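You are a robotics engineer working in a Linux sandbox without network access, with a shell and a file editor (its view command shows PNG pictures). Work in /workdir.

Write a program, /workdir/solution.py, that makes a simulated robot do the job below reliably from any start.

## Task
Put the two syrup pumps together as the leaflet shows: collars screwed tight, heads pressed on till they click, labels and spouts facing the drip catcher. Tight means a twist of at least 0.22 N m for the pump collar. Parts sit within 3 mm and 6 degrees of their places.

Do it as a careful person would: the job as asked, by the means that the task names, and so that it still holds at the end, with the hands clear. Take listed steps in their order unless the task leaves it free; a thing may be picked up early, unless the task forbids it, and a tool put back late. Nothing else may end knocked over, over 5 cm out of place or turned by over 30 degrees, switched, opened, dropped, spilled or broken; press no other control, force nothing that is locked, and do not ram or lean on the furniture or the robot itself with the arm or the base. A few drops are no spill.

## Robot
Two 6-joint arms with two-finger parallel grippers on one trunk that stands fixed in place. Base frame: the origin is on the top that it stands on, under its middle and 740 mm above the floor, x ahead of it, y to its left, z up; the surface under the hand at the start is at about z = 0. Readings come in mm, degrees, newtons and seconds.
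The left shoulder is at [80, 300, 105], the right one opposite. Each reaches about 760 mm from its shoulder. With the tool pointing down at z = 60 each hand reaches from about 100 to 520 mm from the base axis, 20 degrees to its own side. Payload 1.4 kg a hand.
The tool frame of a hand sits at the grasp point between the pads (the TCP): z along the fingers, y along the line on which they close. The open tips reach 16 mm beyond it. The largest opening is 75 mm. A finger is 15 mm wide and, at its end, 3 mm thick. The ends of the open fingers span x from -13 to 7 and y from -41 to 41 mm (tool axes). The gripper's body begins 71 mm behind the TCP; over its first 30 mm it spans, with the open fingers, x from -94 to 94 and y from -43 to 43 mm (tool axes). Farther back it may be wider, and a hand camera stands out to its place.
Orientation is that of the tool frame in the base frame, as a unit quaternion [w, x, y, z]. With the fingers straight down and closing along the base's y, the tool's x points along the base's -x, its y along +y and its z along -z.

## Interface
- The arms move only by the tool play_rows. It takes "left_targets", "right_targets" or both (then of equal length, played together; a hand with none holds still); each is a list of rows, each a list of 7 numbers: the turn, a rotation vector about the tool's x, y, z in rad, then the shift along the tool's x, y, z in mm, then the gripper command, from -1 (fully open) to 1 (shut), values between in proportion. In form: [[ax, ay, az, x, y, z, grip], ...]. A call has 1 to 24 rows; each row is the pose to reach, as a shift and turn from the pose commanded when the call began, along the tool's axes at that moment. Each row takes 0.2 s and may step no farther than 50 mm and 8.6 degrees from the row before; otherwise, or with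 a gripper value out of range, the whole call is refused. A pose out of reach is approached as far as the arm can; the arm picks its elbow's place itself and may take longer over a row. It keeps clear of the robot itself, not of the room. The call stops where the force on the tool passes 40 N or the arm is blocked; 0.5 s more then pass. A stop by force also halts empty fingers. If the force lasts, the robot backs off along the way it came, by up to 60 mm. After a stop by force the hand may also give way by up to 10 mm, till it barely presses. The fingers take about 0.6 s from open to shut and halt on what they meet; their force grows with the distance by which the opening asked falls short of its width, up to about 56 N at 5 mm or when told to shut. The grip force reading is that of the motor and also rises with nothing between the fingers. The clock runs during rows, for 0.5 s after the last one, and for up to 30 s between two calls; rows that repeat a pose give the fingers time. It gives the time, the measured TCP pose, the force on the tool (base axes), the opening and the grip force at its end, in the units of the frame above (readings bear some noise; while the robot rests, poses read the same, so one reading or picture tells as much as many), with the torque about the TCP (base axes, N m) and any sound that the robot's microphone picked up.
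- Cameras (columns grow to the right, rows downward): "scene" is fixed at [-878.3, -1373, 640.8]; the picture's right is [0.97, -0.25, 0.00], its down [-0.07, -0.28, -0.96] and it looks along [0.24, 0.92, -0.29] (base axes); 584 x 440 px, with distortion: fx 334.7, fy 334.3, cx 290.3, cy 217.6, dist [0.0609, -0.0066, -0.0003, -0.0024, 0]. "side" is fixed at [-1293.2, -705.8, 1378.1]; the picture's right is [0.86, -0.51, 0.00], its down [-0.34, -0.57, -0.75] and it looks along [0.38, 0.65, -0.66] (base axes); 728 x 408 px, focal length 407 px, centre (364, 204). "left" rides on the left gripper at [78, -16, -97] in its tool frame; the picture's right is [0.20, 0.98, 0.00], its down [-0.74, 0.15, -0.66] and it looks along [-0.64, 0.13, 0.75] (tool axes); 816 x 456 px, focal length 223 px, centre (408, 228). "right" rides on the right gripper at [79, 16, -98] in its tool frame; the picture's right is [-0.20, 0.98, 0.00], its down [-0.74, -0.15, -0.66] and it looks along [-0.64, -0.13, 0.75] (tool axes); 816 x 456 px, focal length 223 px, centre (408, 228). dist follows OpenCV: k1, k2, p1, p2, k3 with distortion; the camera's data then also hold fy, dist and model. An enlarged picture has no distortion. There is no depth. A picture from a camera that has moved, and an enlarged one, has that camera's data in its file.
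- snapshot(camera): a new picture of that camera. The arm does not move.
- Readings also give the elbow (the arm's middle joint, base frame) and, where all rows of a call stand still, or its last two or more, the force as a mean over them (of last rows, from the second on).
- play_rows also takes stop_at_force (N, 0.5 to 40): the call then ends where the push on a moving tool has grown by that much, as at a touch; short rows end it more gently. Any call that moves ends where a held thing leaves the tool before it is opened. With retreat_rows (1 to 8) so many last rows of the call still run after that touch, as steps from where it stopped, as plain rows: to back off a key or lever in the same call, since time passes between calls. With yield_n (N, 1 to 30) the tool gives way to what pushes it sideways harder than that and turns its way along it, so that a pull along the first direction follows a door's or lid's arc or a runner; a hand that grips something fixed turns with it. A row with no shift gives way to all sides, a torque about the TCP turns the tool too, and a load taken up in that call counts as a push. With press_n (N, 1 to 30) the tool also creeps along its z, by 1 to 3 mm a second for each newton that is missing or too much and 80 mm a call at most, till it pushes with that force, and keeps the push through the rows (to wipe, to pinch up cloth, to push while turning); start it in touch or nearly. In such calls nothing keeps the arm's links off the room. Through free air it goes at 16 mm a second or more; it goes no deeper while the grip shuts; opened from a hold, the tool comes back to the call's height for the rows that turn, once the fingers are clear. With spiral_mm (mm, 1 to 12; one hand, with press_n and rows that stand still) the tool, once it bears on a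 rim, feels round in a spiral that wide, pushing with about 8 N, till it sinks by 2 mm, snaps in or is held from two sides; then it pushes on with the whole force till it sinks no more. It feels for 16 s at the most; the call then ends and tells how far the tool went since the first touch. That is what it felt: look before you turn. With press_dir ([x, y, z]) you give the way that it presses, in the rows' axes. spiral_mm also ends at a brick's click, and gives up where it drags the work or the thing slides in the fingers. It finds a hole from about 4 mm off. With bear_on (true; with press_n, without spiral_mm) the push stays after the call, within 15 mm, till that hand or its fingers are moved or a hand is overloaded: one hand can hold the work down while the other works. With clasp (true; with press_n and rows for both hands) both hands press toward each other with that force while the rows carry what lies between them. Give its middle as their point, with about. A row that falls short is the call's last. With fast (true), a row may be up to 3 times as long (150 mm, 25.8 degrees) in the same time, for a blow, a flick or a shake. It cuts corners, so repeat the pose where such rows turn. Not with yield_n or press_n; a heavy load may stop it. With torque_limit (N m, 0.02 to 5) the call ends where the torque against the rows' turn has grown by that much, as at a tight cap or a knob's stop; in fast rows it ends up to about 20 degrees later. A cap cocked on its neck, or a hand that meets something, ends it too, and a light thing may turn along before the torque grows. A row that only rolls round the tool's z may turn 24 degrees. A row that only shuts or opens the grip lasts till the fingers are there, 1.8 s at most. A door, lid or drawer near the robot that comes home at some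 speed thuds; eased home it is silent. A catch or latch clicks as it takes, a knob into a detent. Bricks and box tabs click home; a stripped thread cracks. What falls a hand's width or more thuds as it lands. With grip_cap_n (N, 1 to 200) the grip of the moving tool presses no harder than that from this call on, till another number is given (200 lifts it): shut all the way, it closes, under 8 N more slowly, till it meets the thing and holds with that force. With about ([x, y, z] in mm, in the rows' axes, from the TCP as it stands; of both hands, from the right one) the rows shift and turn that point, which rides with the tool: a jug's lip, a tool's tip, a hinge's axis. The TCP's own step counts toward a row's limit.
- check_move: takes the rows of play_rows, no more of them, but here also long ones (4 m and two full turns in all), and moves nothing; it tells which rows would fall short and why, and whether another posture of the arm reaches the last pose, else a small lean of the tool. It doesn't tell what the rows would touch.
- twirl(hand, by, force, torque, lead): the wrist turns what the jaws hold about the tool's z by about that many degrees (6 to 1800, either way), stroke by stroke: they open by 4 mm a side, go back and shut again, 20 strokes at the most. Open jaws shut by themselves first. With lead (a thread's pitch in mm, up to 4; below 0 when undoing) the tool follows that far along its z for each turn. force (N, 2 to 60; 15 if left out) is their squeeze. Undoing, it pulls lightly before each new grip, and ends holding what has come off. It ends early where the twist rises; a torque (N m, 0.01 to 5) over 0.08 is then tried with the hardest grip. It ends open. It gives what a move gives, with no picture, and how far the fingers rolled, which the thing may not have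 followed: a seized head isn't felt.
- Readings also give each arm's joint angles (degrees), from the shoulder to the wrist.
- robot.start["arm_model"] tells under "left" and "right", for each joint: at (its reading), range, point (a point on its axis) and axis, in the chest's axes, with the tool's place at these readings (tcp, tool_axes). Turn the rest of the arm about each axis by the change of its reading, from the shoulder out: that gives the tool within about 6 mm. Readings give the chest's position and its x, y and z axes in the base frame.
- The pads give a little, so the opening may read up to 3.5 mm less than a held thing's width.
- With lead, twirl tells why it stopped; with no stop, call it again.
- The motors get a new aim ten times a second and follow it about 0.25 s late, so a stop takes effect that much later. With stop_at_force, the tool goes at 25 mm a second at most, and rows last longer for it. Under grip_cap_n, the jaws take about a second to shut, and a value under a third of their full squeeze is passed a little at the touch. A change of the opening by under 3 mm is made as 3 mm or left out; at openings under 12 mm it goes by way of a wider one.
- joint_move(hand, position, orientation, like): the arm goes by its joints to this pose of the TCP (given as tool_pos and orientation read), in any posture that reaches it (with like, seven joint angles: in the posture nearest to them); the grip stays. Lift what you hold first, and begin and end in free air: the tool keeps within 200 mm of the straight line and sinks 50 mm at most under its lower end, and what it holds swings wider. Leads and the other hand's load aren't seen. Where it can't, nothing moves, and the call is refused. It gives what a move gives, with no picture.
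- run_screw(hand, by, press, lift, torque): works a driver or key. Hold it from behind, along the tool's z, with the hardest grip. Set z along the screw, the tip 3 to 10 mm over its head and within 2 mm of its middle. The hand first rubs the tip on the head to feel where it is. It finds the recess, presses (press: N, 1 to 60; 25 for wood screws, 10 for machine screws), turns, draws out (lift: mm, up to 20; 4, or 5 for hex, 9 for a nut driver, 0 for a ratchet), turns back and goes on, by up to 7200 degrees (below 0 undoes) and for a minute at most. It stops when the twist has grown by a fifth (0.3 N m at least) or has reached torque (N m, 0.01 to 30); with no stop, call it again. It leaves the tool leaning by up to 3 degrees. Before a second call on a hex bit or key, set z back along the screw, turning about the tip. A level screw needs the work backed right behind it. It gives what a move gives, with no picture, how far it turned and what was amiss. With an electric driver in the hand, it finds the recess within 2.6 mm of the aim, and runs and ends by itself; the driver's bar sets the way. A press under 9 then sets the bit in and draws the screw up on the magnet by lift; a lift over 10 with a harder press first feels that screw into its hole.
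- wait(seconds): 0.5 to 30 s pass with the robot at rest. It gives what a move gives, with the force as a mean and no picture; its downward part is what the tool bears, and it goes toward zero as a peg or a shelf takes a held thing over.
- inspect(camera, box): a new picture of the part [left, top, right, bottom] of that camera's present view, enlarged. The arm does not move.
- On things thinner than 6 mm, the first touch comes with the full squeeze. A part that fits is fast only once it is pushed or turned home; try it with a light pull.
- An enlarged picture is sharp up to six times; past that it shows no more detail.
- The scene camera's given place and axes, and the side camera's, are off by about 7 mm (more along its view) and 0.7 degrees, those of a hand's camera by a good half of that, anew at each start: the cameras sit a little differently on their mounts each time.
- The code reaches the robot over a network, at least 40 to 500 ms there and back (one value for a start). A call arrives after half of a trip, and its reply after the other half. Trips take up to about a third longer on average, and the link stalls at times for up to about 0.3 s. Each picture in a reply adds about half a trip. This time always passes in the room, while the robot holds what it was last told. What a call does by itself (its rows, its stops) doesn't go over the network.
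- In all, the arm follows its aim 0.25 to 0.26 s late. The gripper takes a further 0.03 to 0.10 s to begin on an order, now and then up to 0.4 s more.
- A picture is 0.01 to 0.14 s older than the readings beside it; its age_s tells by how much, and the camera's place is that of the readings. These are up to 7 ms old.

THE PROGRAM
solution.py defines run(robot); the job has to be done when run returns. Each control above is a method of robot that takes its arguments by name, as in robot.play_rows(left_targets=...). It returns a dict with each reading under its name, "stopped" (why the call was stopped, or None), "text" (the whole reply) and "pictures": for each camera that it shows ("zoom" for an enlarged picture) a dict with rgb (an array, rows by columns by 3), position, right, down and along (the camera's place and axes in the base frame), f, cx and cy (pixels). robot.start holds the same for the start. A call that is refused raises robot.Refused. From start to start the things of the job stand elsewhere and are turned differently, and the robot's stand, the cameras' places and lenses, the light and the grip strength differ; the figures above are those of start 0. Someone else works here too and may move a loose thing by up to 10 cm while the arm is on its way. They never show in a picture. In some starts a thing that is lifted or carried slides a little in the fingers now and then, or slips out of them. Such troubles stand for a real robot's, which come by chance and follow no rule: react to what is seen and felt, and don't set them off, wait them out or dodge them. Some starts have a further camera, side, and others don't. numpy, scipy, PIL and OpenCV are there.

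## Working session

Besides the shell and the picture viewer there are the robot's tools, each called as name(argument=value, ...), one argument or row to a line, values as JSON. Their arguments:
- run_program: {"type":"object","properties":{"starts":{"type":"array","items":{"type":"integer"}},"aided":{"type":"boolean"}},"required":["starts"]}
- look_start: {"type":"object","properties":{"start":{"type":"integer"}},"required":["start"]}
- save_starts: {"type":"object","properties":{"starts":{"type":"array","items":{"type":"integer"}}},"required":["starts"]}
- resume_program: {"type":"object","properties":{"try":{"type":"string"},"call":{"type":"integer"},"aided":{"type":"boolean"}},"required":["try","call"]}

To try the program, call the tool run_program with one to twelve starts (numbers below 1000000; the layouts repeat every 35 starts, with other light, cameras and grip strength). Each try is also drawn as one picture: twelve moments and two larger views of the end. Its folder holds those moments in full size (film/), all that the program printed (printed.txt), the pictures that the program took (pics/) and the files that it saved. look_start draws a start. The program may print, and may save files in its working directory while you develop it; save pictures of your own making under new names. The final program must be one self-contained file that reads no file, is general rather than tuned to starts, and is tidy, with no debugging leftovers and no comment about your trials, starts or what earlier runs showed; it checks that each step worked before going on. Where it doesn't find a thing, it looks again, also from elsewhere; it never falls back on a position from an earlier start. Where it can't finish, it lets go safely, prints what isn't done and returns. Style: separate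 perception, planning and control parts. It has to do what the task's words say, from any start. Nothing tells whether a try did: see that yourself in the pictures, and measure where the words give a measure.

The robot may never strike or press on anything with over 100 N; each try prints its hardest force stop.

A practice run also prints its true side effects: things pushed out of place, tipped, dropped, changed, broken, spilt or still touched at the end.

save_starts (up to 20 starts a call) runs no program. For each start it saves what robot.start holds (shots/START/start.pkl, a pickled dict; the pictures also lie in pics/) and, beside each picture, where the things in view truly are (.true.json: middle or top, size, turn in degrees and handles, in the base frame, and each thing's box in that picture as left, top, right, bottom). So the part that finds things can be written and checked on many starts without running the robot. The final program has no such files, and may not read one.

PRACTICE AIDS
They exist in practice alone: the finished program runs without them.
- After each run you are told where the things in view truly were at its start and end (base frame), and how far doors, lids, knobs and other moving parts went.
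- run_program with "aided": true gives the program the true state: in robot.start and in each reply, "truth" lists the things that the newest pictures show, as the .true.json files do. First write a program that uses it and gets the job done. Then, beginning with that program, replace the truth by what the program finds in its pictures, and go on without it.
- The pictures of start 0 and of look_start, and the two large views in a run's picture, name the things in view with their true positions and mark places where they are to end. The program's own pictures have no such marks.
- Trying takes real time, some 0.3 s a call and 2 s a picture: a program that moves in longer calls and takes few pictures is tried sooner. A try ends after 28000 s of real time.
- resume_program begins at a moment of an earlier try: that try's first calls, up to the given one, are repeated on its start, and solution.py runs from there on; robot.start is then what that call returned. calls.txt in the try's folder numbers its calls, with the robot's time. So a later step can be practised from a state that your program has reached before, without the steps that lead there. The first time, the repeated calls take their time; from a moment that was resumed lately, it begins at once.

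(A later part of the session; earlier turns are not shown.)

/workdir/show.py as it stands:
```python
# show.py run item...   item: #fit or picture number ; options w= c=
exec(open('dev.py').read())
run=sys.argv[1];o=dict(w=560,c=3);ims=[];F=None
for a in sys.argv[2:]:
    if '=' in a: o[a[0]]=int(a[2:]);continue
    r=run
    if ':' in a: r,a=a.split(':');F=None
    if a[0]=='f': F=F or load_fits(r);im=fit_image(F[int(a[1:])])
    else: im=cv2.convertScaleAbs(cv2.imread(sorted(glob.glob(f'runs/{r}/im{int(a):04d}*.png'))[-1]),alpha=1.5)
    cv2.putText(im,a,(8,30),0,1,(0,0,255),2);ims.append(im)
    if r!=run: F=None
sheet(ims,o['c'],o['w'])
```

```bash
cd /workdir && export OMP_NUM_THREADS=1 && python3 show.py 039_start157 f14 f15 f17 f20 f21 f22 w=816 c=2 && sed -n 60,130p runs/039_start157/notes.txt | cut -c1-160
```

```text
84 t183   lower left 12.5 asked 9.7 push 0.0 side [1.7 0.5] strain [ 0.3 -0.2 -0.1]
85 t185   lower left 7.4 asked 10.0 push 1.5 side [-0.1  1.6] strain [ 0.   0.1 -0. ]
86 t186   lower left 6.9 asked 7.0 push 0.0 side [1.1 1. ] strain [ 0.  -0.1  0.8]
87 t187   lower left 4.6 asked 4.0 push 0.0 side [0.3 1.4] strain [ 0.  -0.4  0.3]
88 t188   lower left 4.4 asked 1.0 push 0.0 side [1.2 1.1] strain [ 0.2 -0.8 -0.7]
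89 t189   lower left 3.9 asked 1.9 push 1.5 side [1.4 0.9] strain [ 0.1 -0.6 -2. ]
92 t194 catcher at 0.0 -19.1 top 31.3 yaw -180.0
95 t196 #12 measure stand s0.75 n152 d[-0.1 -0.   0.2 -0.3  0.1 -0.5] at [400.1 186.8   0.6]
98 t204   lower left 23.6 asked 22.0 push 0.0 side [-0.5  0.1] strain [-0.  -0.6 -0.8]
99 t206   lower left 20.1 asked 17.0 push 0.0 side [-0.2 -0.3] strain [ 0.  -0.7 -1.1]
100 t207   lower left 15.7 asked 12.6 push 0.0 side [-0.9 -0.6] strain [-0.  -0.7 -1.2]
101 t208   lower left 10.4 asked 8.2 push 0.0 side [ 0.1 -0.5] strain [-0.  -0.6 -0.7]
102 t209   lower left 6.3 asked 3.2 push 0.0 side [ 0.4 -1. ] strain [ 0.2 -0.6 -0.9]
103 t210   lower left 1.3 asked -1.2 push 0.0 side [-0.2 -1.3] strain [ 0.2 -0.2 -0.4]
104 t212   lower left -0.1 asked -2.7 push 0.0 side [-0.3 -1.3] strain [ 0.1 -0.1 -0.3]
105 t213   shove 3 at [ -1.1 -87.7  24.7] strain [0.1 0.5 1.1]
106 t214   shove 6 at [ -0.5 -85.4  26. ] strain [0.2 0.3 0.7]
107 t215   shove 9 at [ -0.1 -82.2  25.9] strain [0.1 0.3 0.7]
108 t216   shove 12 at [  0.2 -79.7  26.3] strain [-0.   0.2  0.5]
109 t218   shove 15 at [  0.5 -76.6  26.3] strain [-0.   0.1  0.4]
110 t219   shove 18 at [  1.  -73.7  26.8] strain [0.1 0.1 0.3]
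111 t220   shove 21 at [  1.4 -71.4  26.6] strain [-0.1  0.   0.2]
112 t221   shove 24 at [  1.5 -68.1  26.9] strain [-0.1 -0.1 -0.1]
113 t223   shove 27 at [  1.3 -64.7  27.3] strain [ 0.  -0.1 -0.2]
114 t224   shove 30 at [  0.9 -62.2  26.9] strain [-0.   0.   0.1]
119 t230 #13 measure stand s0.71 n201 d[-0.1  0.  -0.   1.4 -0.1  0.4] at [401.4 186.7   1.1]
120 t230 #14 measure catcher s0.64 n164 d[ 0.7  0.7 -0.   3.9 -0.3 -0.8] at [436.9 186.    9.3]
120 t230 #15 RIVAL catcher s0.71 n254 d[-1.7  2.9  0.1  4.8 62.6  4.5] at [437.5 248.6  14.6]
121 t230 #16 measure catcher s0.61 n206 d[ -0.6   2.3   0.2 -11.5   1.6  -2.6] at [440.6 187.1  13.8]
121 t230 #17 RIVAL catcher s0.73 n218 d[  0.1   2.7   0.1 -14.9  27.6   0.2] at [437.2 213.2  16.6]
121 t230 catcher at 27.1 -4.1 top 33.3 yaw 180.0
124 t235 #18 measure stand s0.71 n158 d[-0.  -0.1 -0.  -0.3  0.2 -0.1] at [401.2 186.9   1. ]
127 t244   lower left 24.4 asked 23.2 push 0.0 side [1.  1.2] strain [ 0.1  0.  -0.6]
128 t245   lower left 19.8 asked 18.2 push 0.0 side [0.  1.5] strain [ 0.  -0.1 -1. ]
129 t246   lower left 15.1 asked 13.2 push 0.0 side [0.4 1.8] strain [ 0.2 -0.3 -1.1]
130 t247   lower left 10.9 asked 8.2 push 0.0 side [0.2 1.3] strain [ 0.5 -0.3 -1.4]
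131 t248   lower left 6.3 asked 3.4 push 0.0 side [0.4 0.5] strain [ 0.4 -0.3 -1.4]
132 t250   lower left 1.4 asked -1.2 push 0.0 side [0.2 0.2] strain [ 0.4 -0.3 -1.3]
133 t251   lower left -0.9 asked -2.7 push 0.0 side [-0.  -0.6] strain [ 0.2 -0.2 -1. ]
134 t252   shove 0 at [ 27.7 -31.3  35.4] strain [-0.  -0.  -0.6]
135 t254   shove 3 at [ 25.2 -30.8  35.7] strain [ 0.2 -0.1 -0.8]
136 t255   shove 6 at [ 21.6 -31.6  36.4] strain [ 0.2  0.  -1. ]
137 t256   shove 9 at [ 18.8 -31.5  35.5] strain [ 0.1  0.1 -0.6]
138 t257   shove 12 at [ 15.5 -30.7  35.6] strain [ 0.1  0.1 -0.9]
139 t258   shove 15 at [ 12.8 -31.9  36. ] strain [ 0.1  0.1 -0.9]
140 t260   shove 18 at [  9.4 -31.5  36.2] strain [ 0.1  0.2 -1. ]
141 t261   shove 21 at [  7.2 -32.   35.7] strain [ 0.1  0.2 -0.8]
142 t262   shove 24 at [  3.8 -32.1  36.3] strain [ 0.2  0.2 -1. ]
143 t263   shove 27 at [  1.  -32.2  36.2] strain [ 0.2  0.2 -1. ]
144 t264   shove 30 at [ -2.5 -31.9  35.6] strain [ 0.2  0.3 -0.7]
149 t272 #19 measure stand s0.73 n254 d[ 0.1  0.2  0.   0.2 -0.6  0. ] at [401.3 186.3   1. ]
150 t272 #20 measure catcher s0.70 n159 d[-3.   1.8  0.   3.9  1.3  2.7] at [436.6 186.6  12.7]
151 t272 #21 measure catcher s0.69 n165 d[ 0.2 -0.6 -0.  -0.3  0.  -0.8] at [437.1 212.6  15.8]
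151 t272 #22 RIVAL catcher s0.80 n205 d[ -0.2  -0.8   0.   -1.  -38.7  -1. ] at [436.5 173.8  15.5]
151 t272 catcher at -11.9 -4.0 top 32.1 yaw 180.0
154 t277 #23 measure stand s0.74 n163 d[ 0.2 -0.2  0.  -0.3  0.6 -0. ] at [401.1 187.    1. ]
157 t286   lower left 24.3 asked 23.8 push 0.0 side [-1.6 -0. ] strain [ 0.1  0.1 -0.6]
158 t287   lower left 21.0 asked 18.8 push 0.0 side [ 0.6 -1.2] strain [ 0.2  0.2 -1.1]
159 t288   lower left 16.6 asked 13.8 push 0.0 side [ 1.2 -0.6] strain [ 0.1  0.2 -1.3]
160 t289   lower left 12.5 asked 9.1 push 0.0 side [0.8 0.3] strain [ 0.1  0.1 -1.4]
161 t290   lower left 8.7 asked 5.0 push 0.0 side [-0.1  0.8] strain [ 0.3 -0.1 -1.5]
162 t292   lower left 3.2 asked 1.2 push 0.0 side [-0.8  1.2] strain [ 0.1 -0.1 -1. ]
163 t293   lower left 2.5 asked -2.0 push 0.0 side [ 1.  -0.9] strain [ 0.3 -0.1 -1.8]
164 t294   lower left -0.6 asked 0.0 push 1.5 side [-0.1 -0.2] strain [ 0.   0.  -1.4]
165 t295   shove 0 at [-10.9 -37.4  35.9] strain [ 0.   0.1 -1.2]
166 t296   shove 3 at [ -9.1 -37.8  34.2] strain [-0.2  0.2 -0.4]
167 t298   shove 6 at [ -5.9 -44.6  40.6] strain [-0.6 -0.1 -2.5]
168 t299   shove 9 at [ -1.5 -36.8  35.4] strain [-0.2  0.1 -1.2]
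169 t300   shove 12 at [  1.9 -37.9  35.5] strain [-0.1 -0.1 -1. ]
174 t309 #24 measure stand s0.19 n200 d[ 0.1 -0.1 -0.4  0.4 -0.2 -0. ] at [401.5 186.7   0.9]
174 t309 #25 measure stand s0.21 n196 d[-0.2  0.2  1.3 -0.7  1.6  0.4] at [400.3 188.5   1.4]
```

View /workdir/pics/a.png

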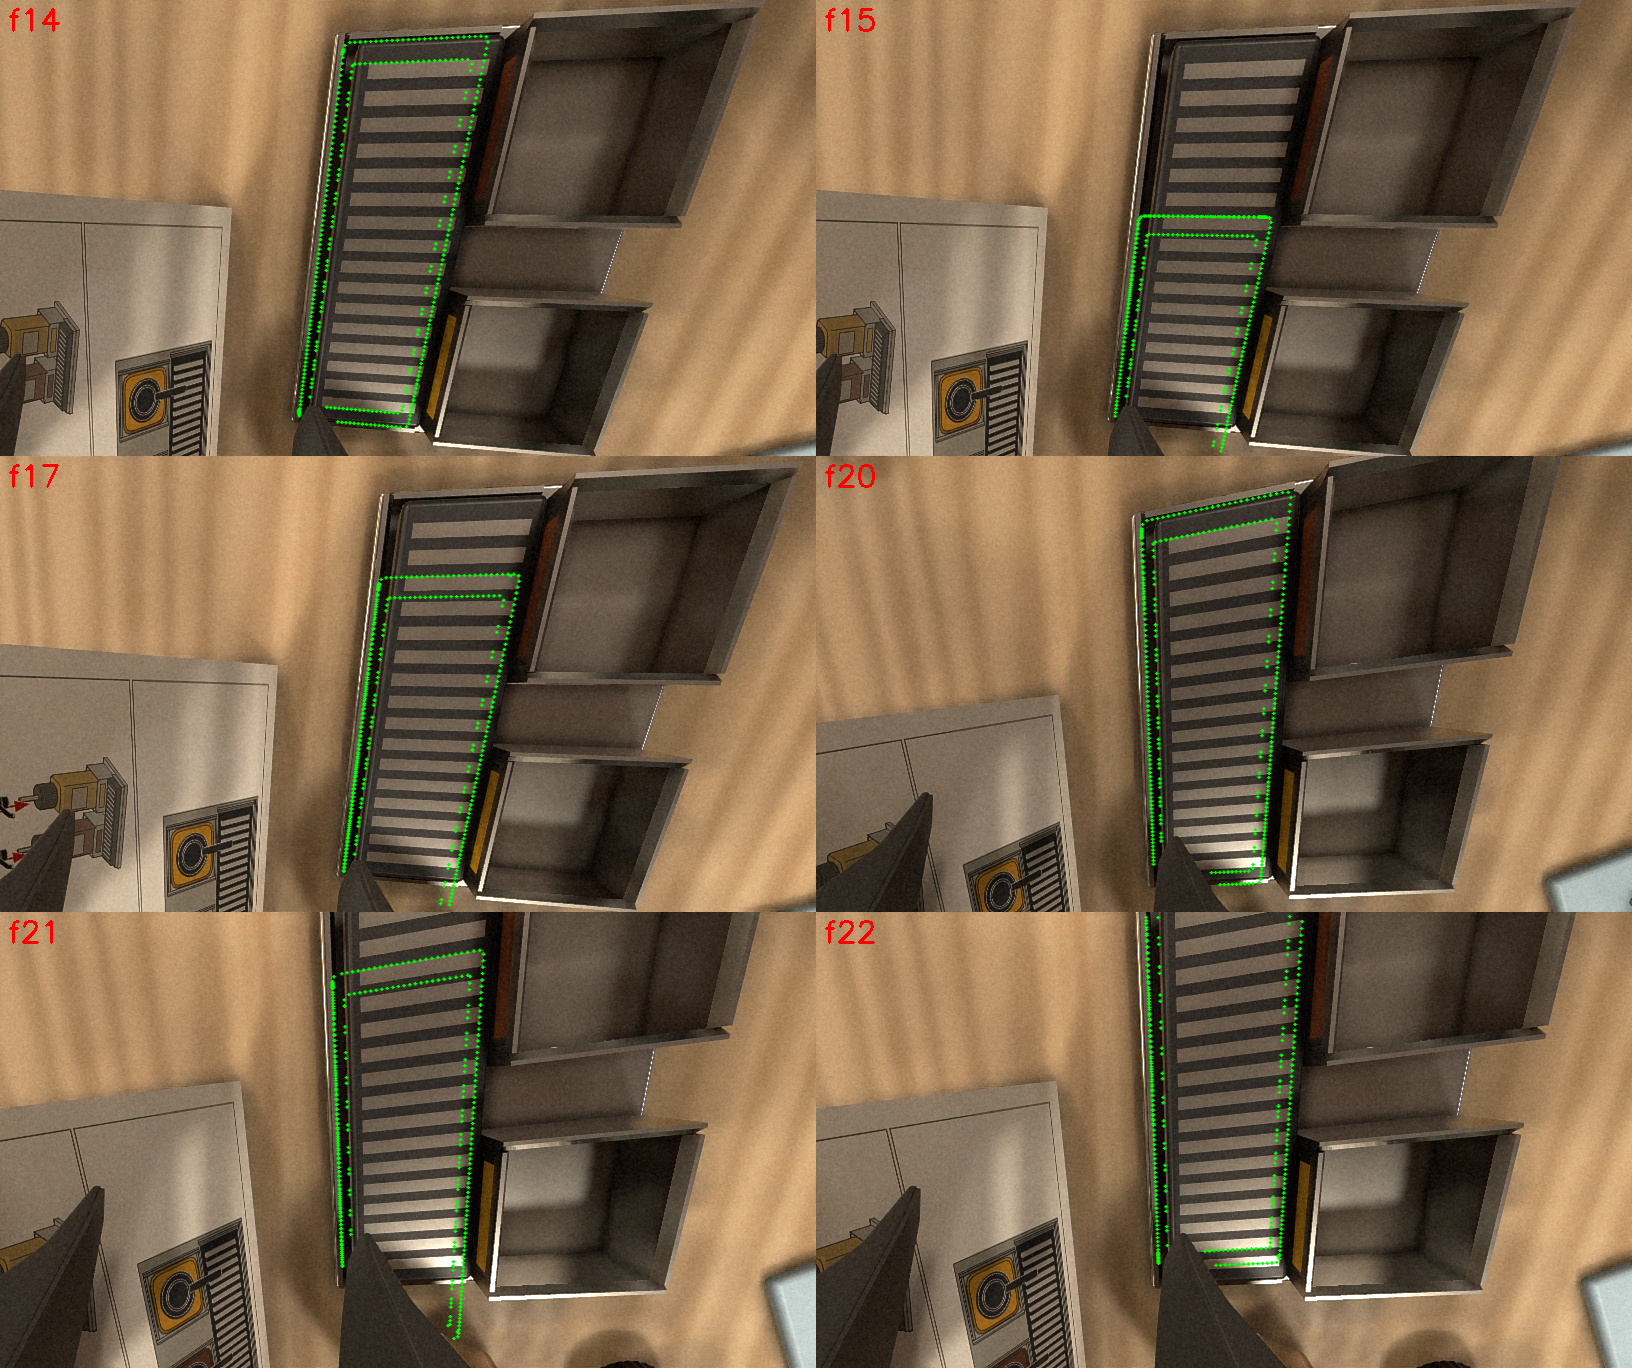

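```bash
cd /workdir && cat src/b_shapes.py
```

```text
# ======================================================================================
# Geometry: shapes
# ======================================================================================


class Loft:
    """A solid whose cross-sections along z are rounded rectangles.

    A section is (z, half length, half width, corner radius, middle x, middle y).
    """

    def __init__(self, sections, frame=np.eye(4)):
        self.sections, self.frame = np.array(sorted(map(tuple, sections)), float), frame

    def section_at(self, z):
        return [np.interp(z, self.sections[:, 0], column) for column in self.sections.T[1:]]

    def distance(self, points):
        x, y, z = np.moveaxis(apply(inverse(self.frame), points), -1, 0)
        half_x, half_y, radius, middle_x, middle_y = self.section_at(z)

        def corner(a, b):
            return np.hypot(np.maximum(a, 0), np.maximum(b, 0)) + np.minimum(np.maximum(a, b), 0)

        flat = corner(np.abs(x - middle_x) - half_x + radius, np.abs(y - middle_y) - half_y + radius) - radius
        return corner(flat, np.maximum(self.sections[0, 0] - z, z - self.sections[-1, 0]))

    def corners(self, z):
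        """Middles of the four corner arcs at a height, and their radius."""
        half_x, half_y, radius, middle_x, middle_y = self.section_at(z)
        reach = np.array([[1, 1], [-1, 1], [-1, -1], [1, -1]]) * (half_x - radius, half_y - radius)
        return np.column_stack([reach + (middle_x, middle_y), np.full(4, z)]), radius

    def outline(self, z):
        middles, radius = self.corners(z)
        angles = np.radians(np.linspace(0, 90, 13) + 90 * np.arange(4)[:, None])
        arcs = middles[:, None] + radius * np.stack([np.cos(angles), np.sin(angles), 0 * angles], -1)
        return apply(self.frame, np.vstack([*arcs, arcs[0, :1]]))

    def creases(self):
        """The heights at which the outline is a sharp edge."""
        steps = np.diff(self.sections[:, :3], axis=0)
        slopes = np.degrees(np.arctan2(steps[:, 1:], steps[:, :1]))
        return self.sections[np.r_[True, np.abs(np.diff(slopes, axis=0)).max(1) > 30, True], 0]

    def ribs(self):
        """The lengthwise edges, each as a cone: its two ends and their radii."""
        found = []
        for low, high in zip(self.sections[:-1, 0], self.sections[1:, 0]):
            (starts, start_radius), (ends, end_radius) = self.corners(low), self.corners(high)
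            found += [(*apply(self.frame, a), *apply(self.frame, b), start_radius, end_radius)
                      for a, b in zip(starts, ends)]
        return sorted(set(found))

    def surface(self, spacing):
        low, high = self.sections[[0, -1], 0]
        levels = np.linspace(low, high, int((high - low) / spacing) + 2)
        points = [along_line(self.outline(z), spacing)[0] for z in levels]
        for rim in points[0], points[-1]:
            middle, rings = rim.mean(0), int(norm(rim - rim.mean(0)).max() / spacing) + 1
            points += [middle + (rim[::rings // (k + 1)] - middle) * k / rings for k in range(rings)]
        return np.vstack(points + [self.outline(z)[6::13] for z in (low, high)])


def along_line(line, spacing):
    """Evenly spaced points on a polyline, and its direction at each."""
    steps = np.diff(line, axis=0)
    lengths = np.concatenate([[0], np.cumsum(norm(steps))])
    count = max(int(lengths[-1] / spacing), 1)
    at = (np.arange(count) + 0.5) / count * lengths[-1]
    index = np.clip(np.searchsorted(lengths, at) - 1, 0, len(steps) - 1)
    return line[index] + unit(steps[index]) * (at - lengths[index])[:, None], unit(steps[index])


def lathe(*profile, frame=np.eye(4)):
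    """A round solid from (z, radius) pairs."""
    return Loft([(z, radius, radius, radius, 0, 0) for z, radius in profile], frame)


def slab(*layers, radius=0.0, frame=np.eye(4)):
    """A block from (z, (least x, most x), (least y, most y)) layers."""
    return Loft([(z, (x[1] - x[0]) / 2, (y[1] - y[0]) / 2, radius, sum(x) / 2, sum(y) / 2)
                 for z, x, y in layers], frame)


def box(x, y, z, radius=0.0):
    return slab((z[0], x, y), (z[1], x, y), radius=radius)


def rod(start, end, radius):
    way = np.subtract(end, start, dtype=float)
    return lathe((0, radius), (norm(way), radius),
                 frame=pose(Rotation.align_vectors([way], [UP])[0].as_matrix(), start))


def patch(corner, first_side, second_side):
    """The outline of a printed rectangle."""
    return np.add(corner, np.array([[0, 0], [1, 0], [1, 1], [0, 1], [0, 0]]) @ np.array([first_side, second_side]))


class Shape:
    """The form of one kind of thing: solids less hollows, and the edges that pictures show of it."""

    def __init__(self, solids, hollows=(), marks=()):
        self.solids, self.hollows, self.marks = solids, hollows, marks
        outlines = np.vstack([solid.outline(z) for solid in solids for z in solid.sections[:, 0]])
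        self.low, self.high = outlines.min(0), outlines.max(0)
        self.middle, self.radius = (self.low + self.high) / 2, norm(self.high - self.low) / 2
        self.step = max(0.6, (np.prod(self.high - self.low) / 4e5) ** (1 / 3))

    def exact_distance(self, points):
        solid = np.min([solid.distance(points) for solid in self.solids], 0)
        return np.max([solid] + [-hollow.distance(points) for hollow in self.hollows], 0)

    @cached_property
    def grid(self):
        axes = [np.arange(low, high + self.step, self.step) for low, high in zip(self.low, self.high)]
        return self.exact_distance(np.stack(np.meshgrid(*axes, indexing="ij"), -1)).astype(np.float32)

    def distance(self, points):
        """Signed distance of points, given in the shape's frame, from its surface."""
        boxed = np.clip(points, self.low, self.high)
        inner = ndimage.map_coordinates(self.grid, np.moveaxis((boxed - self.low) / self.step, -1, 0),
                                        order=1, mode="nearest")
        outer = norm(points - boxed)
        return np.where(outer > 0, np.hypot(np.maximum(inner, 0), outer), inner)

    def blocks(self, points, eye, margin):
        """Which points are hidden from the eye by the shape, grown by the margin."""
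        way = eye - points + 1e-9
        ends = np.stack([(self.low - margin - points) / way, (self.high + margin - points) / way])
        first, last = np.maximum(ends.min(0).max(1), 0), np.minimum(ends.max(0).min(1), 1)
        hidden, crossing = np.zeros(len(points), bool), first < last
        share = first[crossing, None] + (last - first)[crossing, None] * np.linspace(0, 1, 36 if self.radius < 100 else 60) ** 1.4
        probes = points[crossing, None] + share[..., None] * way[crossing, None]
        hidden[crossing] = self.distance(probes).min(1, initial=np.inf) < margin
        return hidden

    @cached_property
    def fixed_edges(self):
        """Points a millimetre apart on the outlines and marks, and their directions."""
        lines = [solid.outline(z) for solid in self.solids for z in solid.creases()]
        lines += [hollow.outline(z) for hollow in self.hollows for z in hollow.sections[:, 0]]
        points, ways = (np.vstack(part) for part in zip(*(along_line(line, 1.0) for line in (*lines, *self.marks))))
        on_surface = np.abs(self.exact_distance(points)) < 0.35
        return points[on_surface], ways[on_surface]

    @cached_property
    def ribs(self):
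        return np.array([rib for solid in self.solids for rib in solid.ribs()])

    def edges(self, eye, spacing):
        """Points on the edges and on the contours as seen from the eye, and their directions."""
        start, end, radii = self.ribs[:, :3], self.ribs[:, 3:6], self.ribs[:, 6:]
        length, axis = norm(end - start), unit(end - start)
        height = ((eye - start) * axis).sum(1)
        outward = eye - start - height[:, None] * axis
        cosine = (radii[:, 0] + (radii[:, 1] - radii[:, 0]) * height / length) / norm(outward)
        stride = max(int(round(spacing)), 1)
        found = [(self.fixed_edges[0][::stride], self.fixed_edges[1][::stride])]
        for k in np.flatnonzero(np.abs(cosine) < 1):
            sideways = np.sqrt(1 - cosine[k] ** 2) * np.cross(axis[k], unit(outward[k]))
            for side in (1, -1) if radii[k].any() else (0,):
                normal = cosine[k] * unit(outward[k]) + side * sideways
                found.append(along_line(np.array([start[k], end[k]]) + np.outer(radii[k], normal), stride))
        return np.vstack([part[0] for part in found]), np.vstack([part[1] for part in found])

    @cached_property
    def skins(self):
        """For each solid, points that cover its outside."""
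        spacing = np.clip(self.radius / 9, 4.0, 12.0)
        skins = [solid.surface(spacing) for solid in self.solids]
        return [skin[np.unique(np.round(skin / spacing * 3), axis=0, return_index=True)[1]] for skin in skins]

    @cached_property
    def surface(self):
        points = np.vstack(self.skins)
        return points[np.abs(self.exact_distance(points)) < 0.5]


@dataclass(eq=False)
class Body:
    """A shape at a place."""
    shape: Shape
    pose: np.ndarray

    @property
    def middle(self):
        return apply(self.pose, self.shape.middle)

    @property
    def points(self):
        return apply(self.pose, self.shape.surface)

    @property
    def bounds(self):
        reach = np.abs(self.pose[:3, :3]) @ (self.shape.high - self.shape.low) / 2
        return self.middle - reach, self.middle + reach

    def distance(self, points):
        return self.shape.distance(apply(inverse(self.pose), points))

    def hides(self, points, eye, margin):
        back = inverse(self.pose)
        return self.shape.blocks(apply(back, points), apply(back, eye), margin)


def span(half, middle=0.0):
    return middle - half, middle + half


SOCKET_X, SOCKET_Y, STAND_FLOOR, STAND_TOP, TRAY_Y, TRAY_RIM = 46.0, 30.1, 8.0, 48.0, -31.7, 15.0
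JAR_TOP, BARREL_SEAT, BARREL_TOP, BORE_FLOOR = 134.0, 118.0, 133.0, 65.0
SPRING_TOP, PLUNGER_TOP, COLLAR_TOP, HEAD_TOP, CATCHER_TOP = 30.0, 75.0, 31.0, 27.0, 17.0
COIL_RADIUS, COIL_PITCH, WIRE_RADIUS = 6.25, 3.69, 0.8
DRAINER_FLOOR, DRAINER_SOCKET_X = 8.0, -28.0
LABEL = patch((-20, -28, 58), (40, 0, 0), (0, 0, 34))
SPOUT = rod((0, 0, 20.6), (0, -49.9, 18), 3.55)
TRAY_WALL = ((STAND_FLOOR, 4), (10.5, 4), (TRAY_RIM, 2))

JAR = Shape([Loft([(1, 27.9, 27.9, 9.1, 0, 0), (111, 27.9, 27.9, 9.1, 0, 0), (119, 25.6, 25.6, 9.1, 0, 0)]),
             lathe((119, 16.3), (JAR_TOP, 16.3))],
            [lathe((5, 11.7), (131, 11.7), (JAR_TOP, 13.75), (JAR_TOP + 9, 13.75))])
SHAPES = {
    "stand": Shape(
        [box(span(87.3), span(65.4), (0, 7), radius=1.5),
         slab(*[(z, span(85.2), (-64.2, wall - 64.2)) for z, wall in TRAY_WALL]),
         slab(*[(z, (-85.2, wall - 85.2), (-64.2, -3)) for z, wall in TRAY_WALL]),
         slab(*[(z, (85.2 - wall, 85.2), (-64.2, -3)) for z, wall in TRAY_WALL])]
        + [box(span(33, x), span(33, SOCKET_Y), (STAND_FLOOR, STAND_TOP)) for x in (-SOCKET_X, SOCKET_X)],
        [slab(*[(z, span(half, x), span(half, SOCKET_Y))
                for z, half in ((STAND_FLOOR, 28.8), (43, 28.8), (STAND_TOP, 31.2), (60, 31.2))])
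         for x in (-SOCKET_X, SOCKET_X)],
        [patch((x - 23, SOCKET_Y - 33, 28.8), (46, 0, 0), (0, 0, 12)) for x in (-SOCKET_X, SOCKET_X)]),
    "catcher": Shape([box(span(79.3), span(26.5), (0, 16.4), radius=2)],
                     marks=[np.array([[x - 2.6, y, 16.7], [x + 2.6, y, 16.7]])
                            for x in np.linspace(-69.4, 69.4, 16) for y in (-22.3, 22.3)]
                     + [np.array([[x, -22, 16.7], [x, 22, 16.7]]) for x in (-72, 72)]),
    "brown jar": JAR,
    "honey jar": JAR,
    "barrel": Shape([lathe((0, 2.8), (3, 4), (52, 4), (63, 11.05), (BARREL_SEAT, 11.05)),
                     lathe((BARREL_SEAT, 16.2), (121, 16.2)), lathe((121, 11.5), (BARREL_TOP, 11.5))],
                    [lathe((BORE_FLOOR, 8.25), (130.3, 8.25), (BARREL_TOP, 10.05), (BARREL_TOP + 9, 10.05))]),
    "spring": Shape([lathe((0, 6.8), (29, 6.8))], [lathe((-9, 5.7), (29, 5.7), (38, 5.7))]),
    "plunger": Shape([lathe((0, 7.9), (19.4, 7.9)), lathe((19.4, 4.05), (73.1, 4.05), (PLUNGER_TOP, 2.8))]),
    "collar": Shape([lathe((0, 21), (29, 21), (COLLAR_TOP, 19.05))],
                    [lathe((-9, 18.1), (0, 18.1), (18, 0.1)), lathe((19, 0.1), (COLLAR_TOP, 4.9), (40, 4.9))]),
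    "head": Shape([lathe((0, 9.05), (15, 9.05)), lathe((15, 14.05), (25, 14.05), (HEAD_TOP, 12.05)),
                   SPOUT, rod((0, -49.9, 18), (0, -55.3, 11), 3.55)],
                  [lathe((-9, 4.3), (0, 4.3), (12, 4.3))]),
    "drainer": Shape([box(span(110), span(30), (0, DRAINER_FLOOR)),
                      lathe((DRAINER_FLOOR, 4), (14, 4), (19, 1.8), frame=shift(-84)),
                      lathe((DRAINER_FLOOR, 12.4), (24, 12.4), frame=shift(DRAINER_SOCKET_X)),
                      lathe((DRAINER_FLOOR, 12), (18, 12), frame=shift(28)),
                      lathe((DRAINER_FLOOR, 8.3), (48, 8.3), frame=shift(84))],
                     [lathe((DRAINER_FLOOR, 9.2), (24, 9.2), (40, 9.2), frame=shift(x)) for x in (DRAINER_SOCKET_X, 28)]),
    "leaflet": Shape([slab((3, span(210), (-97, -91)), (265, span(210), (53, 59))), box(span(210), span(96), (0, 3))]),
}

FINGER = Shape([slab((16, (-13, 7), (0, 3)), (-55, (-94, 8), (0, 21)), (-71, (-94, 8), (0, 21)))])
PALM = Shape([box((-88, 2), span(50), (-100, -71)), lathe((-195, 30), (-95, 30), frame=shift(-44))])
HAND_CAMERA = Shape([box((72, 102), span(32), (-124, -92)), rod((-15, 0, -122), (80, 0, -112), 8)])
LINK_LENGTHS, LINK_RADII = (UPPER_ARM, FOREARM[1], FOREARM[0], WRIST_DROP, 70.0), (50.0, 50.0, 35.0, 36.0, 37.0)
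LINKS = [Shape([lathe((-radius * 0.7, radius), (length + radius * 0.7, radius))])
         for length, radius in zip(LINK_LENGTHS, LINK_RADII)]
ARM_FOOT = Shape([lathe((0, 46), (140, 46)), box(span(38), span(102), (0, 3))])
TRUNK = Shape([lathe((0, 57), (62, 57), (75, 44), (108, 44)), rod((0, 0, 100), (-80, 0, 400), 32)])
ROBOT_BASE = [Body(TRUNK, shift())] + [Body(ARM_FOOT, shift(*arm_base(hand)[:2])) for hand in HANDS]


def finger_bodies(tool, opening):
    return [Body(FINGER, tool @ pose(np.diag([1.0, side, 1.0]), (0, side * opening / 2, 0))) for side in (1, -1)]


def hand_bodies(tool, opening):
    return finger_bodies(tool, opening) + [Body(PALM, tool)]


def link_frames(hand, joints):
    """Poses of upper arm, knuckle, forearm, wrist and wrist motor, each with its z along that link."""
    points, axes, _ = arm_frames(hand, joints)
    (_, shoulder, elbow, bend, wrist, _), across = np.moveaxis(points, -2, 0), axes[..., 1, :]
    knuckle = elbow + FOREARM[1] * unit(FOREARM[1] * (bend - elbow) + FOREARM[0] * np.cross(bend - elbow, across))
    starts = (shoulder, elbow, knuckle, bend, wrist + 10 * unit(bend - wrist))
    ways = map(unit, (elbow - shoulder, knuckle - elbow, bend - knuckle, wrist - bend, SIDE[hand] * axes[..., 4, :]))
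    return [pose(np.stack([np.cross(across, way), across, way], -1), start) for start, way in zip(starts, ways)]


def link_bodies(hand, joints):
    return [Body(link, frame) for link, frame in zip(LINKS, link_frames(hand, joints))]


def arm_bodies(hand, joints, tool, opening):
    return hand_bodies(tool, opening) + [Body(HAND_CAMERA, tool)] + link_bodies(hand, joints)
```

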